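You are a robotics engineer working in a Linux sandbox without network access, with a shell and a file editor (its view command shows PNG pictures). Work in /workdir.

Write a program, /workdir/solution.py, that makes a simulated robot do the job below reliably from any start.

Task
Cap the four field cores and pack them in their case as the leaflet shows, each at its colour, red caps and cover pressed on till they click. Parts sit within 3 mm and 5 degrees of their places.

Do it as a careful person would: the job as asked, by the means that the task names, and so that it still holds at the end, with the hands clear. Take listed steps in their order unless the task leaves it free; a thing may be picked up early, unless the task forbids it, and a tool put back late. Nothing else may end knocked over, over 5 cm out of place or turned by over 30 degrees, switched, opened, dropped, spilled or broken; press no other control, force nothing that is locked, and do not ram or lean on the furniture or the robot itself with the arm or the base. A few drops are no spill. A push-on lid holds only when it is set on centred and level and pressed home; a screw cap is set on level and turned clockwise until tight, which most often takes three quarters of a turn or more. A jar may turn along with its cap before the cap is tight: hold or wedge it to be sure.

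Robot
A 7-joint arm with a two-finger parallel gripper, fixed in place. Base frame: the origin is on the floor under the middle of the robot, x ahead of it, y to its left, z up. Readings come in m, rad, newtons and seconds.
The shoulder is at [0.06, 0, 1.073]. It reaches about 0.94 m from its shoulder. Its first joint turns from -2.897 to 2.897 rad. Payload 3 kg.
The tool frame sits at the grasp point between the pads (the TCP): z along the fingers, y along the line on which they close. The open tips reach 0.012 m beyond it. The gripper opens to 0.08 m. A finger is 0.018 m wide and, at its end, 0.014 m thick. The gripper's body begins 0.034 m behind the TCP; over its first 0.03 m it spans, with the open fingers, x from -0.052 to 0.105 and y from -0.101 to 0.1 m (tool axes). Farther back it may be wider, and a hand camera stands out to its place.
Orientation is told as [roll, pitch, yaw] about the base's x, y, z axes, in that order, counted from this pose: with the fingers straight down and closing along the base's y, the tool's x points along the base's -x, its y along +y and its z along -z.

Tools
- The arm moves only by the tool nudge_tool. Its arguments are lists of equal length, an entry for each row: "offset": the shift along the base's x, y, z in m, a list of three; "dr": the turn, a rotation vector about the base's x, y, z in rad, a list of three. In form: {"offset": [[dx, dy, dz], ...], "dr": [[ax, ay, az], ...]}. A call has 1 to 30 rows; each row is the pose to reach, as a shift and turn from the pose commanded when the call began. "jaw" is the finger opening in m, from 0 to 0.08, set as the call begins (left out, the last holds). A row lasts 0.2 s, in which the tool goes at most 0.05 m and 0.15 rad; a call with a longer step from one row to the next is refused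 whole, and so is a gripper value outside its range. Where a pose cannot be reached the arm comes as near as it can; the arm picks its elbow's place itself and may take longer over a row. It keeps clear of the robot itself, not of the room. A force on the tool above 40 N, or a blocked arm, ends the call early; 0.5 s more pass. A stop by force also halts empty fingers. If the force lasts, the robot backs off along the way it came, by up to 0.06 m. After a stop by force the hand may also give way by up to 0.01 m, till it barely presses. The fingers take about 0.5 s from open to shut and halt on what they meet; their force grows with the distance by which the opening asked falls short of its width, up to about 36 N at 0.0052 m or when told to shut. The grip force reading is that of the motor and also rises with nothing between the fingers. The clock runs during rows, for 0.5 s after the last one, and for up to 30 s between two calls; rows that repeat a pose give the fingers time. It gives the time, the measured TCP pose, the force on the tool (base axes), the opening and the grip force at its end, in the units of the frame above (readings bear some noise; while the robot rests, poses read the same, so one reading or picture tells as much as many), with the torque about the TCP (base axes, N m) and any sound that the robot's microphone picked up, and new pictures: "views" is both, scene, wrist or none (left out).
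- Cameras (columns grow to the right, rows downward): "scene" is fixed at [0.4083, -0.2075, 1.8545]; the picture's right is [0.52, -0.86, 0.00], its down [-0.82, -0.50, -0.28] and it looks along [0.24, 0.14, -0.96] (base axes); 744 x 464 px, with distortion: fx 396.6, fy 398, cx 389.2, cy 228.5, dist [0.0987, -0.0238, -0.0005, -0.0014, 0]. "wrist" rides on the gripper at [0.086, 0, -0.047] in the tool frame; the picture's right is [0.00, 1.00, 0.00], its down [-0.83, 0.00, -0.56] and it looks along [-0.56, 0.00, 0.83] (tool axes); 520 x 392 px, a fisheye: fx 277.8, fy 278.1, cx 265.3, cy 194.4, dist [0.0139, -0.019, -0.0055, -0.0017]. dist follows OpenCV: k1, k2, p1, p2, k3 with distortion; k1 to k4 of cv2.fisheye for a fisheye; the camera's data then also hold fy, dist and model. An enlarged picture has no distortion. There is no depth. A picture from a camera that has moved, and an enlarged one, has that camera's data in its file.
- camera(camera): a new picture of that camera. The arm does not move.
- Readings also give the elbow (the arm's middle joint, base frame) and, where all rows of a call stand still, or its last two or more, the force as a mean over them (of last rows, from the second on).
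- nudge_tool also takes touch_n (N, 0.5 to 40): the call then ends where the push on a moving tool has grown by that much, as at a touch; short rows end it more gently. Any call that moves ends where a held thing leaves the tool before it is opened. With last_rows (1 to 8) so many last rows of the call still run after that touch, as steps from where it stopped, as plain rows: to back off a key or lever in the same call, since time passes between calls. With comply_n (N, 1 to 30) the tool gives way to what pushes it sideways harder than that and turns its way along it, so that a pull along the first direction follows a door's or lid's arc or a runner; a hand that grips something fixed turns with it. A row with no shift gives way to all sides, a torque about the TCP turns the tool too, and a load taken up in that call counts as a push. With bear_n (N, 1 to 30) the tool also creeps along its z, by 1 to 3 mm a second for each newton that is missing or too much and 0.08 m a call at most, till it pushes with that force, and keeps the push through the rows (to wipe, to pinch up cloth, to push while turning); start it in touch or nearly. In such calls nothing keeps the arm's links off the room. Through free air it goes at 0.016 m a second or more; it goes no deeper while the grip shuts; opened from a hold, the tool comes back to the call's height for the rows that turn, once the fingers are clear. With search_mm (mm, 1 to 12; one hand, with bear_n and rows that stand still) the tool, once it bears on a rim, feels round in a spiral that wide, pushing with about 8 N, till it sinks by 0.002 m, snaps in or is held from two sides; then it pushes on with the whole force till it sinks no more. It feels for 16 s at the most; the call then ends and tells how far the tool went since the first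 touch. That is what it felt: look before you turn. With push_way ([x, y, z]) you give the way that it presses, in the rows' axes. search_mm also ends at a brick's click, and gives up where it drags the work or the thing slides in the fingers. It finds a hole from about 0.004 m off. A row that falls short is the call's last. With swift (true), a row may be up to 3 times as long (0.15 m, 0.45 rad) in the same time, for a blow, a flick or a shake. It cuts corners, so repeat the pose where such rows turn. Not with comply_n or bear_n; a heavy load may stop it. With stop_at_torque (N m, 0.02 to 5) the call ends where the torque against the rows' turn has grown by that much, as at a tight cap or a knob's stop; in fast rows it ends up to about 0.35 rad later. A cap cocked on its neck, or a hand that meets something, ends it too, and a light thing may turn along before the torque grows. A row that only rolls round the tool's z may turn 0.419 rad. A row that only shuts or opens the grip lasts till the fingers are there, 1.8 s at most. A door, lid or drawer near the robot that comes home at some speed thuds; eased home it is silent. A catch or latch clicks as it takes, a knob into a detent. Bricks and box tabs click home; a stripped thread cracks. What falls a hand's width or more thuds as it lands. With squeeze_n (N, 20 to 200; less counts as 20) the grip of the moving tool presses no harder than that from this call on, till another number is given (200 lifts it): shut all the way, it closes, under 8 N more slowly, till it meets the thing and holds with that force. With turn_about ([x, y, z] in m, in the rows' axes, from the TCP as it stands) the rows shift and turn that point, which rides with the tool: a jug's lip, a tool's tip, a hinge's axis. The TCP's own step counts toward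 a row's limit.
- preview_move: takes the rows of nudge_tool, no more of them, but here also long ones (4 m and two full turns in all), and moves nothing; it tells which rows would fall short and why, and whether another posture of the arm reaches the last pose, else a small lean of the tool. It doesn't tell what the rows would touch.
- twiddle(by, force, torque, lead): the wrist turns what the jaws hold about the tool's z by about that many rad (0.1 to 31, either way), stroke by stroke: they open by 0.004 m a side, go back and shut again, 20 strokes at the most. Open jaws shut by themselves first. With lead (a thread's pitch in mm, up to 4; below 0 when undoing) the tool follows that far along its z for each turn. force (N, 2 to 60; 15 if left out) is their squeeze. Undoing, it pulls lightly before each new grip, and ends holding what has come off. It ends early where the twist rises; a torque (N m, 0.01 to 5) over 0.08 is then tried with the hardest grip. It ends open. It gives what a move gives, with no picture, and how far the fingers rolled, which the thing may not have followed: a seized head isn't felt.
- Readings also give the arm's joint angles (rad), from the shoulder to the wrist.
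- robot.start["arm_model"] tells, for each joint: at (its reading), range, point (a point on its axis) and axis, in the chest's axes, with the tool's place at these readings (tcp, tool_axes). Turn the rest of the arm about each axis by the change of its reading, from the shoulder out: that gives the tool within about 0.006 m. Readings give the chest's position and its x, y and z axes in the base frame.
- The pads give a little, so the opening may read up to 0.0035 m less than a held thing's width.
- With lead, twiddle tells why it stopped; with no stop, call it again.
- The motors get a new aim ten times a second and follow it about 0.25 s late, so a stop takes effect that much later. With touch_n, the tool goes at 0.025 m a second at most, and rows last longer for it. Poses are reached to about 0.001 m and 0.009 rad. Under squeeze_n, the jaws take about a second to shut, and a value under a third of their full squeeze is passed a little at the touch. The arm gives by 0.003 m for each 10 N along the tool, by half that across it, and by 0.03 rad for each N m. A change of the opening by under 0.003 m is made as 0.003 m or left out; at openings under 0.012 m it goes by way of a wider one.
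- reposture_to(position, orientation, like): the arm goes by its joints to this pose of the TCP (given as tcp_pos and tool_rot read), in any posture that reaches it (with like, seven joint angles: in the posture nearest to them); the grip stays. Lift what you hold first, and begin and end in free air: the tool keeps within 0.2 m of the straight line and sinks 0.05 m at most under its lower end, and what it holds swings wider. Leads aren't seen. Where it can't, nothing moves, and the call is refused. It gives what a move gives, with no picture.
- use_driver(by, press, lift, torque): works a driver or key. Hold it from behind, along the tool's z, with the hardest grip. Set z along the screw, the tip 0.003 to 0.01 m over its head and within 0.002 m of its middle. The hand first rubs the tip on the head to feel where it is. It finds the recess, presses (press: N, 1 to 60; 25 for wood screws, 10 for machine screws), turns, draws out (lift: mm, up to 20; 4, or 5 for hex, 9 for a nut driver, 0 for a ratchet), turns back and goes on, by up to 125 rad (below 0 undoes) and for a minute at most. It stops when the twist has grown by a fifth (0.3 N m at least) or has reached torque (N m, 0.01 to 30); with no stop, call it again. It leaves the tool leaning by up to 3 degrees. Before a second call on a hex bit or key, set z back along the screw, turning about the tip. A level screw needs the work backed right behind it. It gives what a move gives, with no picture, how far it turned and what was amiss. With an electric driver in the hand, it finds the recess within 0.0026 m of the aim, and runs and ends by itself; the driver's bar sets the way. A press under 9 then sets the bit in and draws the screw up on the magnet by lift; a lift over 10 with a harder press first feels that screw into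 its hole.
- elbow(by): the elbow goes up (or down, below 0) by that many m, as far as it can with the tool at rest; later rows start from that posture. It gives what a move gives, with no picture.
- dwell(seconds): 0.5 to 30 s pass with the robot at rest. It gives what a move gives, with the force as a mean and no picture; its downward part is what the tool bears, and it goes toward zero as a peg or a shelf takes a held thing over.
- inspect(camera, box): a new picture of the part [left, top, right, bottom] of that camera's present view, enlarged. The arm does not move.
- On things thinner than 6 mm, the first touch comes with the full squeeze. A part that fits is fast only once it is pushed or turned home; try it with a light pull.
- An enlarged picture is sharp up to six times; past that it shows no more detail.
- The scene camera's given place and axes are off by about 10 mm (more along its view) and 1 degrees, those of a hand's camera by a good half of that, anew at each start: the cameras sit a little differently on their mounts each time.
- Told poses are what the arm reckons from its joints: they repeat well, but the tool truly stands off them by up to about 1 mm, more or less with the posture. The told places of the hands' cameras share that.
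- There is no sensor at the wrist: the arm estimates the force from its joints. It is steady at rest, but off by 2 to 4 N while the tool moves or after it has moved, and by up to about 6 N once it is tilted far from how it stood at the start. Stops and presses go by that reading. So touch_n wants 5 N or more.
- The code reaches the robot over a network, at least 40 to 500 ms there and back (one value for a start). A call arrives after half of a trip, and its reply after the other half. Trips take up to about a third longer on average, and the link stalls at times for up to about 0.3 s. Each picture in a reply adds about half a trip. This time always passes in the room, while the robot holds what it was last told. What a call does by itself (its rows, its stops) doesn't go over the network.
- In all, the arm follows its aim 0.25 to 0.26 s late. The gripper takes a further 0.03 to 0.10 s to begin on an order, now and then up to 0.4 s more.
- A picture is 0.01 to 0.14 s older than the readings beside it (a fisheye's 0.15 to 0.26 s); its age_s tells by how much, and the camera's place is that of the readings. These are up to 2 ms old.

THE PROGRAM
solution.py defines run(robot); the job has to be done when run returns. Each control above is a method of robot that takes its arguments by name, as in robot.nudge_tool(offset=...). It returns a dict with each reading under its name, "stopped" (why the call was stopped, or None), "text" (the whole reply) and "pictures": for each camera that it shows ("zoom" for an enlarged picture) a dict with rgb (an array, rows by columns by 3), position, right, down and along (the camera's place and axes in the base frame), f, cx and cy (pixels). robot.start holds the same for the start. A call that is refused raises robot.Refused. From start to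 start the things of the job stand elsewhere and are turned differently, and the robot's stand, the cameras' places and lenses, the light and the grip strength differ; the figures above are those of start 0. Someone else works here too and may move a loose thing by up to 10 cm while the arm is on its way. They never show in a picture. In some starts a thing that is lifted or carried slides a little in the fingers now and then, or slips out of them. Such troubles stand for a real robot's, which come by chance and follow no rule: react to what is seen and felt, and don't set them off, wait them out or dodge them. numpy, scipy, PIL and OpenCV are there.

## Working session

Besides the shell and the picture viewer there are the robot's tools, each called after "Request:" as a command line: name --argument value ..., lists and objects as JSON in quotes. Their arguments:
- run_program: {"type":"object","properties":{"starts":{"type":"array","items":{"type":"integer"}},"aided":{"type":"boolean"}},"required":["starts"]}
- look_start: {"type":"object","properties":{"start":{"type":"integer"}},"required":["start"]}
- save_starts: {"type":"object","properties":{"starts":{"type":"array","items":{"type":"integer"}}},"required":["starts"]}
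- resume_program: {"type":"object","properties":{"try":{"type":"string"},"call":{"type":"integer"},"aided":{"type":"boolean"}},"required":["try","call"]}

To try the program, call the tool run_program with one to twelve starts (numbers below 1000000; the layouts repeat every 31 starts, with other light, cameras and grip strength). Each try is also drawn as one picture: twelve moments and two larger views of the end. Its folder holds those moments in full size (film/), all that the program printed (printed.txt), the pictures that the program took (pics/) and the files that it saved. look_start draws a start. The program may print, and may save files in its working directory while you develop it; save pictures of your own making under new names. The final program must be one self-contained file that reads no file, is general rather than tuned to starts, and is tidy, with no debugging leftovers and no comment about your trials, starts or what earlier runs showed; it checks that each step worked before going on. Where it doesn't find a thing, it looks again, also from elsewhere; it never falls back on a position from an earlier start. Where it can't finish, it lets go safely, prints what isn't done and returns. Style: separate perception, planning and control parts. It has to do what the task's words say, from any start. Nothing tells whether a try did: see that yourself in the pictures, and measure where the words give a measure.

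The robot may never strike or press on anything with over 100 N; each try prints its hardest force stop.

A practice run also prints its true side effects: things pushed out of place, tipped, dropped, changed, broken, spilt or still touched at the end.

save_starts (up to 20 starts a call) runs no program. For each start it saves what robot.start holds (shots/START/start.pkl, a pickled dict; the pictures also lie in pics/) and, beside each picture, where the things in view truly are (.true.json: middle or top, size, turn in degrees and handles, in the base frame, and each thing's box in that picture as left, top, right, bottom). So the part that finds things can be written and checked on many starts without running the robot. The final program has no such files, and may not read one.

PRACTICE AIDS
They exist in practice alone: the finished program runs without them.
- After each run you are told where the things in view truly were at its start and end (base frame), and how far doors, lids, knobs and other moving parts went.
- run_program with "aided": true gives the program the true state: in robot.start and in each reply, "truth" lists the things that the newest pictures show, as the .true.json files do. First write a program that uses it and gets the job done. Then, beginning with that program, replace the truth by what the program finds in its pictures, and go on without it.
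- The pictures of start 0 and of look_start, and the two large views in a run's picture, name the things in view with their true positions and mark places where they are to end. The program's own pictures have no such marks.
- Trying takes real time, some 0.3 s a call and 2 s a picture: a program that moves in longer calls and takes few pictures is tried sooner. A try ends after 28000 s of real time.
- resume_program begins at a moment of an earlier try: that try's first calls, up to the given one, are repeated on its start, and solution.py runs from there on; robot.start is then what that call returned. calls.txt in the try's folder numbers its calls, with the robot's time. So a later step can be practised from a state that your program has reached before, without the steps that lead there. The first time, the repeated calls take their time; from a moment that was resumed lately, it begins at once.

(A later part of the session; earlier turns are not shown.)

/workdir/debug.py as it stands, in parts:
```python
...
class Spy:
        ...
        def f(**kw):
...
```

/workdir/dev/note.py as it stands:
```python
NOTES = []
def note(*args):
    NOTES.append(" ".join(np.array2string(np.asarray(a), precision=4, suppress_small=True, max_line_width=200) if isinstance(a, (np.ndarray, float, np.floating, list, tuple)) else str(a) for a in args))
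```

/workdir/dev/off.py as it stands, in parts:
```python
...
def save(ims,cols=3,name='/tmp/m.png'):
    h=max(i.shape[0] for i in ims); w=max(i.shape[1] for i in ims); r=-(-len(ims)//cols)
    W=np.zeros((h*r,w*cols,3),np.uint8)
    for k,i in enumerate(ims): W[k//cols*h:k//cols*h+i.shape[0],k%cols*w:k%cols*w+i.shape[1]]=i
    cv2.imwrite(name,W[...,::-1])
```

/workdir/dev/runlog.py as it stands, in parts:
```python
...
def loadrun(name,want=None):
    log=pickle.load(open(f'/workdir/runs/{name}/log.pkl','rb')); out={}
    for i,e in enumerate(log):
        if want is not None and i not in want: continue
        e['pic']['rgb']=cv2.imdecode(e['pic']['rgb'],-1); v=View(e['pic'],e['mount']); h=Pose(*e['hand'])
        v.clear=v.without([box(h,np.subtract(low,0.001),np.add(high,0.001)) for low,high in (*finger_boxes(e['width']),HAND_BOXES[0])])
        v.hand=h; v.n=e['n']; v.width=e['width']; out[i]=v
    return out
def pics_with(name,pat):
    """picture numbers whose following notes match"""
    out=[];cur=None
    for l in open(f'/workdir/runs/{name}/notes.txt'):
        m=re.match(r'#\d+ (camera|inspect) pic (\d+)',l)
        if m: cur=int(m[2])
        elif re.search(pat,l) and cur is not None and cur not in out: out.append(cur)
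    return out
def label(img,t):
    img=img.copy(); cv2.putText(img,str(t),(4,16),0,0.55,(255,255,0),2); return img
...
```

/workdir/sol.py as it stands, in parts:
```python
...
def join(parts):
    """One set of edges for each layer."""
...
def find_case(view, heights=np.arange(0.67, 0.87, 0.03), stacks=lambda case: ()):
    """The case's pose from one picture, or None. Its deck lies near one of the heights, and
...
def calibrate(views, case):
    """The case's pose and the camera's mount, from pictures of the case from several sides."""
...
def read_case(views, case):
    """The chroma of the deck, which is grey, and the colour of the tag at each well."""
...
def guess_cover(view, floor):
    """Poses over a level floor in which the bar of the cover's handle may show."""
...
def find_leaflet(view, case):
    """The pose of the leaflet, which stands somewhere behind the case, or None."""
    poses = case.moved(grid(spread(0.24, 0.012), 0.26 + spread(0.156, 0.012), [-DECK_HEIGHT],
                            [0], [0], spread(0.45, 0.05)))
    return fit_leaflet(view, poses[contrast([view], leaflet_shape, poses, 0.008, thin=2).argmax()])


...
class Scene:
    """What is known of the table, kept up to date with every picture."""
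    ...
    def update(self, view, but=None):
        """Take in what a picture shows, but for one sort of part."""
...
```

View /workdir/runs/035_start81/film.png

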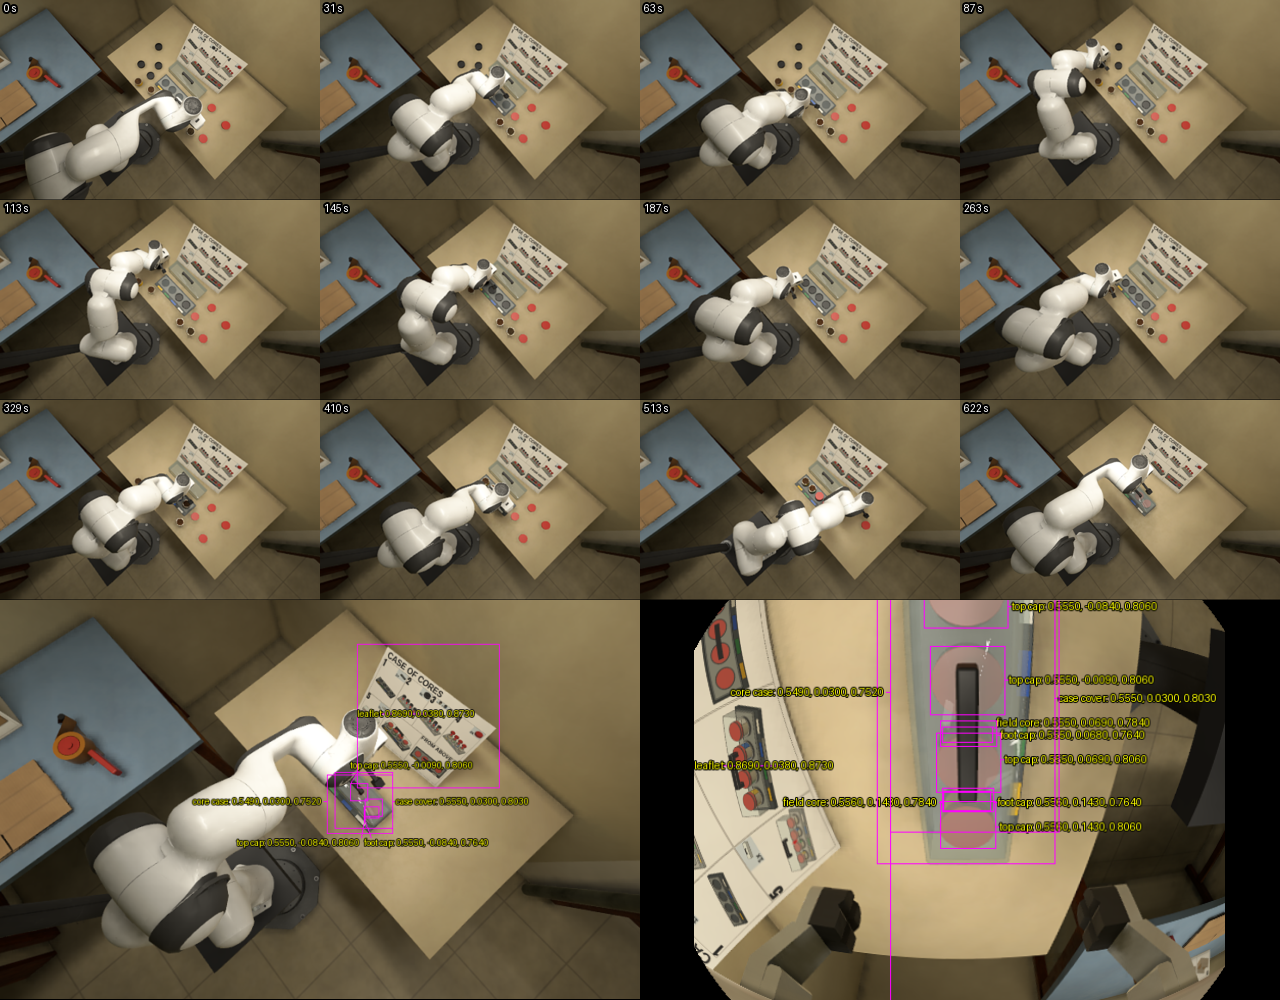

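```bash
cd /workdir/dev; cat > t56.py <<'EOF'
from runlog import *
ims=[]
for name in sys.argv[1:]:
    P=pics_with(name,'^letter'); i=P[-1]
    V=loadrun(name,[i-1,i])
    row=np.hstack([np.rot90(V[j].rgb[110:290,150:380],2) for j in (i-1,i)])
    L=[l.split()[1:] for l in open(f'/workdir/runs/{name}/notes.txt') if l.startswith('letter')][-4:]
    ims.append(label(np.ascontiguousarray(row),name[-2:]+' '+' '.join(x[1][:4] for x in L)))
save(ims,3)
EOF
python3 t56.py 035_start{74..85}; python3 - <<'EOF'
from runlog import *
import tracemalloc,resource
print(resource.getrusage(0).ru_maxrss>>10)
V=loadrun('035_start74',range(0,10)); v=V[1]
def m(name,f):
    tracemalloc.start(); t0=time.time(); r=f(); print(name,tracemalloc.get_traced_memory()[1]>>20,'MB %.1fs'%(time.time()-t0),resource.getrusage(0).ru_maxrss>>10); tracemalloc.stop(); return r
c=m('find_case',lambda:find_case(v))
fit=m('calib',lambda:calibrate([V[i] for i in range(1,10)],c))
sc=Scene(fit.pose,*read_case([V[i] for i in range(1,10)],fit.pose))
m('leaflet',lambda:find_leaflet(v,sc.case)); m('cover',lambda:guess_cover(v,0.74)); m('update',lambda:sc.update(v))
EOF
```

```text
113
find_case 12 MB 1.5s 183
calib 78 MB 2.7s 242
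leaflet 15 MB 0.3s 242
cover 22 MB 0.2s 242
update 22 MB 3.6s 242
```

View /tmp/m.png

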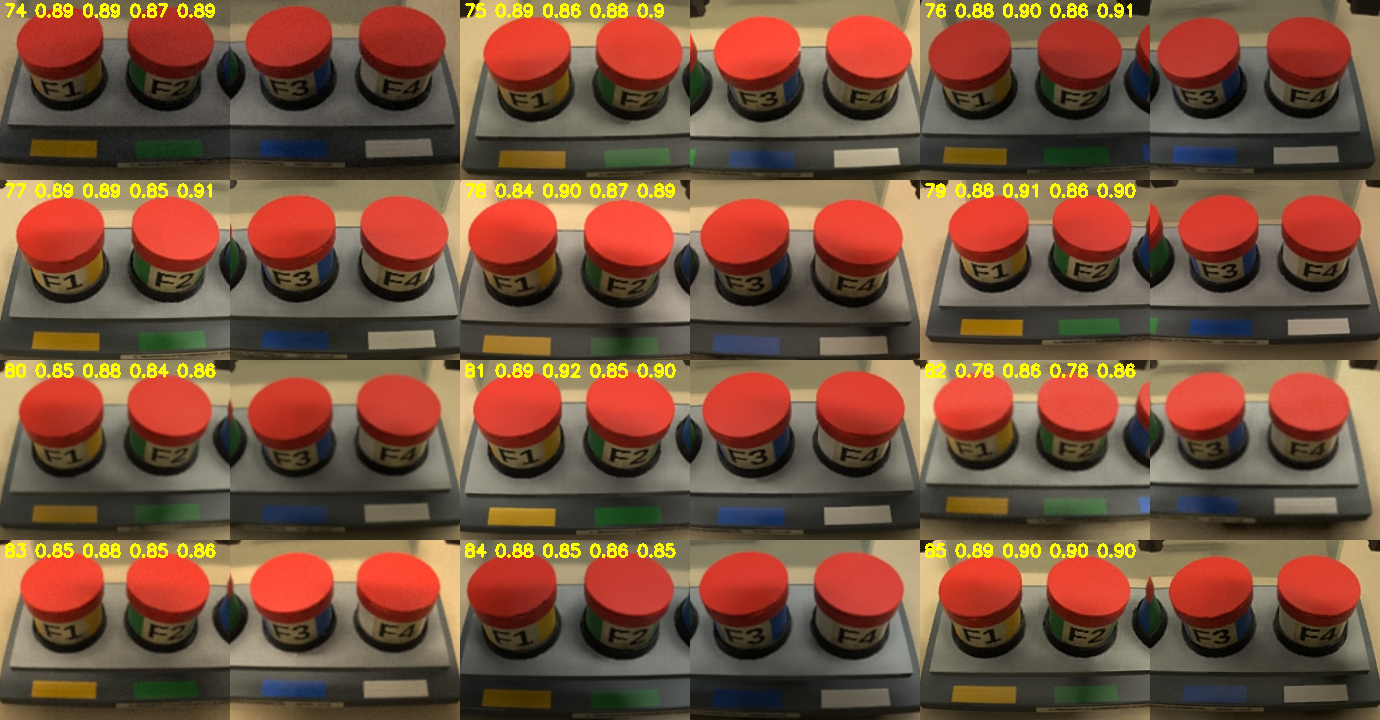

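```bash
cd /workdir && cat build.sh && wc -l src/*.py && ./build.sh && wc -l final.py && awk 'length>110' final.py | wc -l && python -m pyflakes final.py 2>&1 | head
```

```text
#!/bin/bash
cd /workdir
cat src/[a-y]_*.py | grep -v '#D$' | sed -e :a -e '/^\n*$/{$d;N;ba' -e '}' > final.py
cat src/[a-y]_*.py dev/note.py > sol.py
cat sol.py dev/tail.py > debug.py
   251 src/a_head.py
   362 src/b_view.py
    93 src/c_case.py
   383 src/d_parts.py
    87 src/e_fallen.py
    80 src/g_stance.py
   357 src/h_plan.py
   101 src/m_arm.py
   499 src/p_job.py
  2213 total
2187 final.py
17
python3.13: No module named pyflakes
```

```bash
cd /workdir && cat src/a_head.py src/b_view.py
```

```text
"""Cap four field cores and pack them in their case.

The leaflet's order is kept: foot caps into the wells, each core into the foot cap at its
colour (label to the front), red caps pressed on, the cover pressed on.

Parts of this file: measures, perception, planning, control, and the job that joins them.
Lengths are in metres, angles in radians, forces in newtons.
"""
import contextlib
import functools
import itertools
from dataclasses import dataclass, field

import cv2
import numpy as np
from scipy.ndimage import maximum_filter
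from scipy.optimize import least_squares, linear_sum_assignment
from scipy.signal import fftconvolve

# ======================================================================================
# Measures
# ======================================================================================

# The case. Its frame: origin in the middle of the deck, x along the row, y to the back.
DECK_HEIGHT = 0.024
DECK_HALF = (0.157, 0.043)
BASE_X, BASE_Y, BASE_TOP = 0.1672, (-0.0654, 0.0535), -0.0078
WELLS = (np.arange(4) - 1.5) * 0.076
WELL_MOUTH, WELL_BORE, WELL_CHAMFER, WELL_DEPTH = 0.031, 0.03025, 0.0012, 0.008
TAG_HALF, TAG_Y = 0.0241, (-0.0641, -0.0509)

# The cover. Its frame: origin in the middle of the handle's bar, x along the bar.
BAR_HALF = (0.054, 0.008, 0.007)
LEG_HALF, LEG_X = (0.007, 0.008, 0.008), 0.047
HANDLE_BEVEL = 0.002
SHELL_HALF, SHELL_HEIGHT = (0.162, 0.048), 0.063
BAR_HEIGHT = 0.086

# The leaflet. Its frame: origin in the middle of its lower edge, y to the back.
LEAFLET_HALF_WIDTH, LEAFLET_TOP = 0.21, np.array([0, 0.135, 0.265])


@dataclass(frozen=True)
class Kind:
    """A sort of part. A round part's frame lies in its middle, z along its axis."""
    name: str
    radius: float       # half the width between the pads
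    half: float         # from its frame down to its underside
    seat: float         # height of its underside over the deck, once in place
    rim: float          # height over the deck of the rim that it has to pass
    grip: float         # height of the TCP over its underside
    squeeze: float
    bevel: float = 0.0  # by how much its lower edge is cut back
    snaps: bool = False


FOOT = Kind("foot cap", 0.0294, 0.008, -0.008, 0.0, 0.0185, 24, 0.0003)
CORE = Kind("core", 0.0265, 0.025, -0.005, 0.009, 0.038, 36, 0.0006)
CAP = Kind("red cap", 0.0294, 0.0063, 0.0358, 0.045, 0.0145, 30, 0.0002, True)
COVER = Kind("cover", 0.008, BAR_HEIGHT, -0.008, 0.0, BAR_HEIGHT - 0.002, 36, snaps=True)
BELOW = {CORE: FOOT, CAP: CORE}
FOOT_BORE, FOOT_RIM = 0.0276, 0.0078
CORE_BORE, BAND_TOP, TEXT_HALF_ANGLE = 0.0251, 0.018, 0.53
# The F on a label: the bearings round it, and its strokes as (from, to, low, high).
LETTER_BEARINGS = (-0.614, 0.016)
LETTER_STROKES = ((-0.494, -0.374, -0.0095, 0.008), (-0.494, -0.064, 0.005, 0.008),
                  (-0.494, -0.074, -0.0025, 0.0005))
# The cores' bands against the grey of the deck, as logs of red, green and blue less their mean.
# A label has the colour of the white band.
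BANDS = np.array([[0.7, 0.4, -1.1], [-0.1, 0.36, -0.26], [-0.4, -0.06, 0.46], [0.16, 0.04, -0.2]])
YELLOW, GREEN, BLUE, WHITE = range(4)
BEARINGS = np.radians(np.arange(0, 360, 2))
PLAY, LABEL_PLAY = 0.003, 0.06     # how far a seated part may be off, and a core turned

# The robot. Hand boxes are (lowest corner, highest corner) in the tool frame.
SHOULDER = np.array([0.06, 0.0, 1.073])
UPPER_ARM, FOREARM, FOREARM_SKEW = 0.3266, 0.3928, 0.2116
WRIST_DROP, WRIST_OFFSET = 0.207, 0.088
ROLL_RANGE = (-1.9, 3.45)
JAW_OPEN, FINGER_TIP = 0.08, 0.012
CAMERA_AT, CAMERA_ALONG = np.array([0.086, 0, -0.047]), np.array([-0.56, 0, 0.83])
HAND_BOXES = (((-0.022, -0.103, -0.06), (0.022, 0.103, -0.034)),
              ((-0.032, -0.103, -0.16), (0.032, 0.103, -0.06)),
              ((-0.052, -0.02, -0.09), (-0.02, 0.02, -0.038)),
              ((0.02, -0.018, -0.1), (0.108, 0.018, -0.04)),
              ((-0.06, -0.06, -0.3), (0.06, 0.06, -0.11)))
DOWN = np.diag([-1.0, 1.0, -1.0])
X, Y, Z = np.eye(3)


def finger_boxes(jaw):
    """The boxes that hold the two fingers at an opening."""
    steps = ((0.0, 0.014, -0.008, FINGER_TIP), (0.004, 0.02, -0.018, -0.008),
             (0.006, 0.027, -0.034, -0.018))
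    return [((-0.0095, min(s * (jaw / 2 + a), s * (jaw / 2 + b)), z0),
             (0.0095, max(s * (jaw / 2 + a), s * (jaw / 2 + b)), z1))
            for s in (-1, 1) for a, b, z0, z1 in steps]


class Setback(Exception):
    """A step did not work; it may work at another try."""


class Stuck(Exception):
    """The job cannot go on."""


# ======================================================================================
# Geometry
# ======================================================================================

def unit(v):
    return v / (np.linalg.norm(v, axis=-1, keepdims=True) + 1e-12)


def wrap(angle):
    return (angle + np.pi) % (2 * np.pi) - np.pi


def heading(angle):
    return np.stack([np.cos(angle), np.sin(angle), np.zeros_like(angle, float)], -1)


def circle(count):
    return heading(np.linspace(0, 2 * np.pi, count, endpoint=False))


def turn(vector):
    """The rotation matrices of rotation vectors."""
    vector = np.asarray(vector, float)
    angle = np.linalg.norm(vector, axis=-1)[..., None, None]
    k = np.cross(np.eye(3), unit(vector)[..., None, :])
    return np.eye(3) + np.sin(angle) * k + (1 - np.cos(angle)) * k @ k


def turn_vector(matrix):
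    return cv2.Rodrigues(np.ascontiguousarray(matrix))[0].ravel()


def swing(a, b):
    """The rotation vector of the shortest turn from direction a to direction b."""
    axis = np.cross(a, b)
    if np.linalg.norm(axis) < 1e-9:
        return np.zeros(3) if a @ b > 0 else np.pi * unit(np.cross(a, X if abs(a[0]) < 0.9 else Y))
    return unit(axis) * np.arctan2(np.linalg.norm(axis), a @ b)


def grid(*axes):
    return np.stack(np.meshgrid(*axes, indexing="ij"), -1).reshape(-1, len(axes))


def spread(limit, step):
    """Values from -limit to limit, zero among them."""
    n = int(round(limit / step))
    return np.arange(-n, n + 1) * step


@dataclass
class Pose:
    """A place and axes (as columns); both may hold a stack of poses."""
    p: np.ndarray
    axes: np.ndarray = field(default_factory=lambda: np.eye(3))

    @staticmethod
    def level(p, yaw):
        return Pose(np.asarray(p, float), turn(np.multiply.outer(yaw, Z)))

    def __matmul__(self, other):
        return Pose(self.p + (self.axes @ other.p[..., None])[..., 0], self.axes @ other.axes)

    def __getitem__(self, i):
        return Pose(self.p[i], self.axes[i])

    def inverse(self):
        return Pose(-self.p @ self.axes, self.axes.T)

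    def out(self, points):
        """Points of this frame, told in the outer frame."""
        points = np.asarray(points, float)
        origin = self.p[..., None, :] if self.p.ndim > 1 else self.p
        return points @ np.swapaxes(self.axes, -1, -2) + origin

    def into(self, points):
        return (points - self.p) @ self.axes

    def moved(self, step):
        """This pose shifted and turned along its own axes by (x, y, z, rx, ry, rz)."""
        return self @ Pose(step[..., :3], turn(step[..., 3:]))

    @property
    def yaw(self):
        return np.arctan2(self.axes[1, 0], self.axes[0, 0])

    @property
    def tilt(self):
        return np.arccos(np.clip(self.axes[2, 2], -1, 1))


def box_points(low, high, step):
    """Points on the faces of a box."""
    points = grid(*[np.linspace(a, b, int(np.ceil((b - a) / step)) + 1) for a, b in zip(low, high)])
    return points[(np.isclose(points, low) | np.isclose(points, high)).any(1)]


@dataclass
class Body:
    """A box, or a cylinder along its z, given by its half sizes."""
    pose: Pose
    half: tuple
    round: bool = False
    clear: bool = False     # whether the camera sees through it

    def distance(self, points):
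        q = abs(self.pose.into(points))
        if self.round:
            q = np.stack([np.hypot(q[..., 0], q[..., 1]), q[..., 2]], -1) - self.half[1:]
        else:
            q = q - self.half
        return np.linalg.norm(np.maximum(q, 0), axis=-1) + np.minimum(q.max(-1), 0)

    def skin(self, step=0.02):
        """Points on its surface."""
        if not self.round:
            return self.pose.out(box_points(np.negative(self.half), self.half, step))
        ring = self.half[0] * circle(24)
        return self.pose.out(np.concatenate([ring + z * self.half[2] * Z for z in (-1, 0, 1)]))

    def may_hide(self, point, eye):
        """False if a plane parts this body from both the point and the eye."""
        distance = self.distance(point)
        away = unit(self.distance(point + 1e-4 * np.eye(3)) - distance)
        return distance + away @ (eye - point) < 0.03


def box(pose, low, high, clear=False):
    return Body(pose @ Pose(np.add(low, high) / 2), tuple(np.subtract(high, low) / 2), clear=clear)


def home_of(kind, well):
    """A part's place in the case's frame."""
    return np.array([0 if kind is COVER else WELLS[well], 0, kind.seat + kind.half])


def bodies_of(kind, pose):
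    if kind is not COVER:
        return [Body(pose, (kind.radius, kind.radius, kind.half), True)]
    roof = SHELL_HEIGHT - BAR_HEIGHT
    return [box(pose, (-SHELL_HALF[0], -SHELL_HALF[1], -BAR_HEIGHT), (*SHELL_HALF, roof), clear=True),
            box(pose, (-BAR_HALF[0], -BAR_HALF[1], roof), BAR_HALF)]


# ======================================================================================
# Perception: pictures, and fitting a shape's edges to them
# ======================================================================================

class View:
    """One picture with its camera. The mount is the error of the camera's told pose."""

    def __init__(self, picture, mount):
        self.rgb = picture["rgb"]
        self.size = np.array(self.rgb.shape[1::-1])
        u, _, vt = np.linalg.svd(np.column_stack([picture[k] for k in ("right", "down", "along")]))
        self.told = Pose(np.array(picture["position"], float), u @ vt)
        self.focal = np.array([picture["f"], picture.get("fy", picture["f"])])
        self.centre = np.array([picture["cx"], picture["cy"]])
        self.model, self.dist = picture.get("model"), picture.get("dist")
        self.smooth = cv2.GaussianBlur(self.rgb.astype(np.float32), (0, 0), 0.8)
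        self.clear = np.zeros(self.rgb.shape[:2], np.uint8)
        self.clear[3:-3, 3:-3] = 1
        if self.model == "fisheye":
            rows, columns = np.indices(self.clear.shape)
            self.clear[np.hypot(columns - self.centre[0], rows - self.centre[1]) > 1.08 * self.focal[0]] = 0
        self.layers = {}
        self.set_mount(mount)

    def set_mount(self, mount):
        self.camera = self.told.moved(mount)

    def project(self, points):
        q = self.camera.into(points)
        if self.model == "fisheye":
            r = np.hypot(q[..., 0], q[..., 1]) + 1e-12
            angle = np.minimum(np.arctan2(r, q[..., 2]), 1.3)
            bent = angle * np.polyval([*self.dist[3::-1], 1], angle ** 2)
            xy = q[..., :2] * (bent / r)[..., None]
        else:
            xy = np.clip(q[..., :2] / np.maximum(q[..., 2:], 1e-4), -2, 2)
            if self.model:
                k1, k2, _, _, k3 = self.dist
                xy = xy * np.polyval([k3, k2, k1, 1], np.minimum((xy ** 2).sum(-1), 2))[..., None]
        return xy * self.focal + self.centre

    def layer(self, name):
        """The picture in one of the terms in which edges are looked for; all stay above zero."""
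        if name not in self.layers:
            red, green, blue = np.moveaxis(self.smooth, 2, 0)
            self.layers[name] = {"light": lambda: (red + green + blue) / 3 + 25,
                                 "blue": lambda: blue + 25,
                                 "unred": lambda: 200 * (green + 6) / (red + green + 12),
                                 "colour": lambda: self.smooth + 25}[name]()
        return self.layers[name]

    @staticmethod
    def read(image, pixels, how=cv2.INTER_LINEAR):
        flat = pixels.reshape(-1, 2).astype(np.float32)
        maps = np.pad(flat, ((0, 1024 - len(flat) % 1024), (0, 0))).reshape(-1, 1024, 2)
        values = cv2.remap(image, maps, None, how).reshape(-1, *image.shape[2:])[:len(flat)]
        return values.reshape(pixels.shape[:-1] + image.shape[2:])

    def shows(self, pixels, mask=None):
        return self.read(self.clear if mask is None else mask, pixels, cv2.INTER_NEAREST) > 0

    def without(self, bodies):
        """The mask of clear pixels, less those that the bodies cover."""
        mask = self.clear.copy()
        for body in bodies:
            points = body.skin()
            ahead = points[self.camera.into(points)[:, 2] > 0.005]
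            if len(ahead) > 2:
                hull = cv2.convexHull(np.round(self.project(ahead)).astype(np.int32))
                cv2.fillConvexPoly(mask, hull, 0)
                cv2.polylines(mask, [hull], True, 0, 7)
        return mask

    def hiders(self, bodies, point):
        return [body for body in bodies if body.may_hide(point, self.camera.p)]

    def pixel_size(self, point):
        return np.linalg.norm(point - self.camera.p, axis=-1) / self.focal[0]


@dataclass
class Edges:
    """Points on a shape's edges in its own frame. The layer grows along `outward`; on the
    layer "colour" it may change either way."""
    layer: str
    points: np.ndarray
    along: np.ndarray
    outward: np.ndarray
    valid: np.ndarray


def join(parts):
    """One set of edges for each layer."""
    joined = []
    for layer in dict.fromkeys(e.layer for e in parts):
        same = [e for e in parts if e.layer == layer]
        joined.append(Edges(layer, *[np.concatenate([getattr(e, k) for e in same], -2)
                                     for k in ("points", "along", "outward")],
                            np.concatenate([e.valid for e in same], -1)))
    return joined


def edges(layer, eye, points, along, outward, valid=True):
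    """Edges with all arrays brought to one shape, for one eye or a stack of eyes."""
    arrays = np.broadcast_arrays(points, along, outward, eye[..., None, :])[:3]
    return Edges(layer, *arrays, np.broadcast_to(valid, arrays[0].shape[:-1]))


def stretch(a, b, count):
    """Points evenly between two ends, and their direction."""
    a, b = np.asarray(a, float), np.asarray(b, float)
    return a + (np.arange(count)[:, None] + 1) / (count + 1) * (b - a), unit(b - a)


def rectangle(xs, ys, z, counts):
    """The sides of a level rectangle: points, direction, outward."""
    for y, outward in zip(ys, (-Y, Y)):
        yield *stretch((xs[0], y, z), (xs[1], y, z), counts[0]), outward
    for x, outward in zip(xs, (-X, X)):
        yield *stretch((x, ys[0], z), (x, ys[1], z), counts[1]), outward


def case_shape(eye):
    parts = [edges("light", eye, p, t, -n) for p, t, n in
             rectangle((-DECK_HALF[0], DECK_HALF[0]), (-DECK_HALF[1], DECK_HALF[1]), 0, (48, 16))]
    ring = circle(40)
    for x in WELLS:
        facing = (ring * unit((eye[..., None, :] - x * X - WELL_MOUTH * ring) * (X + Y))).sum(-1)
        along = np.cross(Z, ring)
        parts.append(edges("light", eye, x * X + WELL_MOUTH * ring, along, ring, facing > 0.3))
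        parts.append(edges("light", eye, x * X + WELL_BORE * ring - WELL_CHAMFER * Z, along, ring,
                           facing < -0.3))
        for p, t, n in rectangle((x - TAG_HALF, x + TAG_HALF), TAG_Y, BASE_TOP, (8, 4)):
            over_deck = p[:, 1] - BASE_TOP * (eye[..., 1:2] - p[:, 1]) / (eye[..., 2:] - BASE_TOP)
            parts.append(edges("light", eye, p, t, -n, over_deck < -DECK_HALF[1] - 0.002))
    return join(parts)


def outline(kind, eye):
    """The outline of a round part as an eye sees it: its upper end first."""
    layer = {FOOT: "light", CAP: "unred", CORE: "colour"}[kind]
    steps = np.linspace(-1, 1, 42)[1:-1]
    heights, _ = stretch(-kind.half * Z, kind.half * Z, int(kind.half / 0.002))
    bearing = np.arctan2(eye[..., 1:2], eye[..., :1])
    graze = np.arccos(np.minimum(kind.radius / (np.hypot(eye[..., :1], eye[..., 1:2]) + 1e-9), 1))
    parts = []
    for end, radius in ((1, kind.radius), (-1, kind.radius - kind.bevel)):
        face_seen = end * eye[..., 2:] > kind.half
        ring = heading(np.where(face_seen, bearing + np.pi + steps * (np.pi - graze),
                                bearing + steps * graze))
        outward = np.where(face_seen[..., None], ring, unit(ring + end * Z))
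        parts.append(edges(layer, eye, radius * ring + end * kind.half * Z,
                           np.cross(Z, ring), outward, face_seen | (graze > 0.5)))
        side = heading(bearing + end * graze)
        parts.append(edges(layer, eye, kind.radius * side + heights, Z, side, graze > 0.5))
    return parts


def core_shape(eye):
    """An upright core: its outline, with the rim round its soil for the upper end."""
    return join([*soil_shape(eye), *outline(CORE, eye)[1:]])


def soil_shape(eye):
    """The rim round a core's soil."""
    ring = circle(100)
    return [edges("blue", eye, CORE_BORE * ring + CORE.half * Z, np.cross(Z, ring), ring,
                  eye[..., 2:] > CORE.half + 0.1 * np.hypot(eye[..., :1], eye[..., 1:2]))]


def band_shape(eye):
    """The upper edge of a core's band, which the shadow of a held cap does not shift."""
    ring = circle(160)
    facing = (ring * unit((eye[..., None, :] - CORE.radius * ring) * (X + Y))).sum(-1)
    return [edges("colour", eye, CORE.radius * ring + BAND_TOP * Z, np.cross(Z, ring), Z, facing > 0.15)]


def rim_shape(eye):
    """The rim of a foot cap, which shows also against a dark well: the inner edge of its near
    half and the outer edge of its far half."""
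    ring = circle(120)
    near = (ring * (eye[..., None, :] - FOOT.radius * ring)).sum(-1) > 0
    radius = np.where(near, FOOT_BORE, FOOT.radius)[..., None]
    return [edges("light", eye, radius * ring + FOOT_RIM * Z, np.cross(Z, ring), ring)]


def crosses_box(points, eye, centre, half):
    """Whether the lines through an eye and points pass through a box."""
    ray = eye - points
    ray = np.where(abs(ray) < 1e-9, 1e-9, ray)
    a, b = (centre - half - points) / ray, (centre + half - points) / ray
    return np.minimum(a, b).max(-1) < np.maximum(a, b).min(-1)


def handle_shape(eye):
    """The outline of the cover's handle: a bar on two legs, all with rounded edges."""
    leg_z = -BAR_HALF[2] - LEG_HALF[2]
    boxes = [(np.zeros(3), np.array(BAR_HALF))]
    boxes += [(np.array([x, 0, leg_z]), np.array(LEG_HALF)) for x in (-LEG_X, LEG_X)]
    parts, eyes = [], eye[..., None, :]
    for centre, half in boxes:
        inner = half - HANDLE_BEVEL
        for k, s1, s2 in itertools.product(range(3), (-1, 1), (-1, 1)):
            along, n1, n2 = np.eye(3)[k], s1 * np.eye(3)[k - 1], s2 * np.eye(3)[k - 2]
            middle = centre + (n1 + n2) * inner
            points, _ = stretch(middle - along * inner, middle + along * inner,
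                                30 if inner[k] > 0.02 else 5)
            outward = unit(np.cross(along, eyes - points))
            outward = outward * np.sign(outward @ (n1 + n2))[..., None]
            valid = (outward @ n1 > -0.02) & (outward @ n2 > -0.02)
            points = points + HANDLE_BEVEL * outward
            for other, other_half in boxes:
                if other is not centre:
                    valid = valid & ~crosses_box(points + 0.001 * outward, eyes, other, other_half)
            parts.append(edges("light", eye, points, along, outward, valid))
    return join(parts)


def leaflet_shape(eye):
    """The lower edge of the leaflet and the lower part of its sides."""
    side, up = LEAFLET_HALF_WIDTH * X, 0.6 * LEAFLET_TOP
    return join([edges("blue", eye, *stretch(s * side, s * side + up, 20), -s * X) for s in (-1, 1)]
                + [edges("blue", eye, *stretch(-side, side, 30), unit(up))])


def shape_of(kind):
    return {COVER: handle_shape, CORE: core_shape}.get(kind, lambda eye: join(outline(kind, eye)))


def close_shape(kind):
    """The edges by which a part is measured from close by."""
    return rim_shape if kind is FOOT else shape_of(kind)


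def edge_normals(view, points, along, outward):
    """Where edge points lie in a picture, and the outward direction there."""
    pixels = view.project(points)
    normals = unit(view.project(points + 1e-4 * along) - pixels)[..., ::-1] * (1, -1)
    side = ((view.project(points + 1e-4 * outward) - pixels) * normals).sum(-1, keepdims=True)
    return pixels, normals * np.sign(side)


def contrast(views, shape, poses, gap, thin=1, full=0.4):
    """For each of a stack of poses, how clearly the pictures show the shape's edges, to within
    a gap: 0 for not at all, 1 for all over."""
    total, count = np.zeros(len(poses.p)), np.zeros(len(poses.p))
    for view, start in itertools.product(views, range(0, len(poses.p), 1000)):
        some = slice(start, start + 1000)
        batch = poses[some]
        eye = ((view.camera.p - batch.p)[:, None] @ batch.axes)[:, 0]
        for e in shape(eye):
            used = np.flatnonzero(e.valid.any(0))[::thin]
            if not len(used):
                continue
            points, across = e.points[:, used], gap * e.outward[:, used]
            inner, outer = (view.project(batch.out(points + s * across)) for s in (-1, 1))
            inside, outside = (view.read(view.layer(e.layer), x) for x in (inner, outer))
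            step = 2 * (outside - inside) / (outside + inside + 1)
            if e.layer == "colour":
                step = abs(step).max(-1)
            seen = e.valid[:, used] & view.shows(inner) & view.shows(outer)
            total[some] += (np.clip(step / full, -1, 1) * seen).sum(1)
            count[some] += seen.sum(1)
    return total / np.maximum(count, max(0.6 * count.max(), 1))


def find_edges(view, shape, pose, reach, mask):
    """Search across each edge point for the edge in the picture. Gives the points, their pull
    (pixels for each metre of shift), the edge's offset in pixels and whether there was one."""
    found = []
    span = max(2.0, reach / view.pixel_size(pose.p))
    offsets = spread(span + 1, 0.5)
    for e in shape(pose.into(view.camera.p)):
        points = pose.out(e.points[e.valid])
        pixels, normals = edge_normals(view, points, e.along[e.valid] @ pose.axes.T,
                                       e.outward[e.valid] @ pose.axes.T)
        seen = view.shows(pixels + 2 * normals, mask) & view.shows(pixels - 2 * normals, mask)
        if not seen.any():
            continue
        points, pixels, normals = points[seen], pixels[seen], normals[seen]
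        line = pixels[:, None] + offsets[:, None] * normals[:, None]
        profile = view.read(view.layer(e.layer), line)
        slope = (profile[:, 2:] - profile[:, :-2]) / (profile.mean(1, keepdims=True) + 1)
        if e.layer == "colour":
            slope = np.linalg.norm(slope, axis=-1) / 2
        slope = slope * view.shows(line[:, 1:-1], mask)
        a, b, c = slope[:, :-2], slope[:, 1:-1], slope[:, 2:]
        merit = b * ((b >= a) & (b >= c)) * np.exp(-0.5 * (offsets[2:-2] / span) ** 2)
        k, i = merit.argmax(1), np.arange(len(points))
        a, b, c = a[i, k], b[i, k], c[i, k]
        offset = offsets[2:-2][k] + 0.25 * (a - c) / np.minimum(a - 2 * b + c, -1e-6)
        pull = np.stack([((view.project(points + 1e-5 * d) - pixels) * normals).sum(1) / 1e-5
                         for d in np.eye(3)], 1)
        found.append((points, pull, offset, (merit[i, k] > 0) & (b > 0.02)))
    return [np.concatenate(x) for x in zip(*found)] if found else None


@dataclass
class Fit:
    pose: Pose
    support: float      # share of the edge points in view that lie on an edge
    count: int          # edge points in view
    mount: np.ndarray


def fit_edges(views, shape, pose, leeway, reaches, hidden=(), mount=None, slop=0.0005):
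    """Move a shape till its edges lie on those in the pictures. The leeway tells how far each
    of its six freedoms may be off the first pose; a reach is how far a round searches; within
    the slop a point counts as lying on an edge. Blur may swell the shape. With a mount, the
    camera's mount is fitted too."""
    prior = pose
    masks = [view.without(hidden) for view in views]
    stiffness = 1 / (np.array([*leeway, 0.3, *[0.01] * 3, *[0.02] * 3]) + 1e-7) ** 2
    n = 7 if mount is None else 13
    support, count = 0.0, 0
    for reach in reaches:
        rows, offsets, near, count = [], [], [], 0
        for view, mask in zip(views, masks):
            found = find_edges(view, shape, pose, reach, mask)
            if found is None:
                continue
            count += len(found[0])
            points, pull, offset = (x[found[3]] for x in found[:3])
            camera = view.camera
            rows.append(np.hstack([
                pull @ pose.axes, np.cross(points - pose.p, pull) @ pose.axes, np.ones((len(pull), 1)),
                -pull @ camera.axes, -np.cross(points - camera.p, pull) @ camera.axes]))
            offsets.append(offset)
            near.append(np.full(len(offset), max(0.8, slop / view.pixel_size(pose.p))))
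        if sum(map(len, offsets)) < 12:
            return Fit(pose, 0.0, count, mount)
        rows, offsets = np.vstack(rows)[:, :n], np.concatenate(offsets)
        off = prior.inverse() @ pose
        off = np.concatenate([off.p, turn_vector(off.axes), [0], np.zeros(6) if mount is None else mount])
        step = np.zeros(n)
        for _ in range(10):
            miss = offsets - rows @ step
            weight = 1 / (1 + (miss / max(0.6, 2 * np.median(abs(miss)))) ** 2) ** 2
            step = np.linalg.solve(rows.T @ (rows * weight[:, None]) + np.diag(stiffness[:n]),
                                   rows.T @ (weight * offsets) - (stiffness * off)[:n])
        support = (abs(offsets - rows @ step) < np.concatenate(near)).sum() / count
        pose = pose.moved(step[:6])
        if mount is not None:
            mount = mount + step[7:]
            for view in views:
                view.set_mount(mount)
    return Fit(pose, support, count, mount)


def fit_near(view, shape, pose, limits, step, leeway, hidden=()):
    """Find a shape within limits (along its own x, y, z) of a pose."""
    poses = pose.moved(grid(*[spread(limit, step) for limit in limits], [0], [0], [0]))
    first = poses[contrast([view], shape, poses, 0.7 * step, thin=2).argmax()]
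    return fit_edges([view], shape, first, leeway, np.geomspace(1.5 * step, 0.0015, 5), hidden)


def share_in_view(view, shape, pose, hidden):
    """The share of a shape's outline that a picture could show."""
    points = np.concatenate([e.points[e.valid] for e in shape(pose.into(view.camera.p))])
    return view.shows(view.project(pose.out(points)), view.without(hidden)).mean()
```

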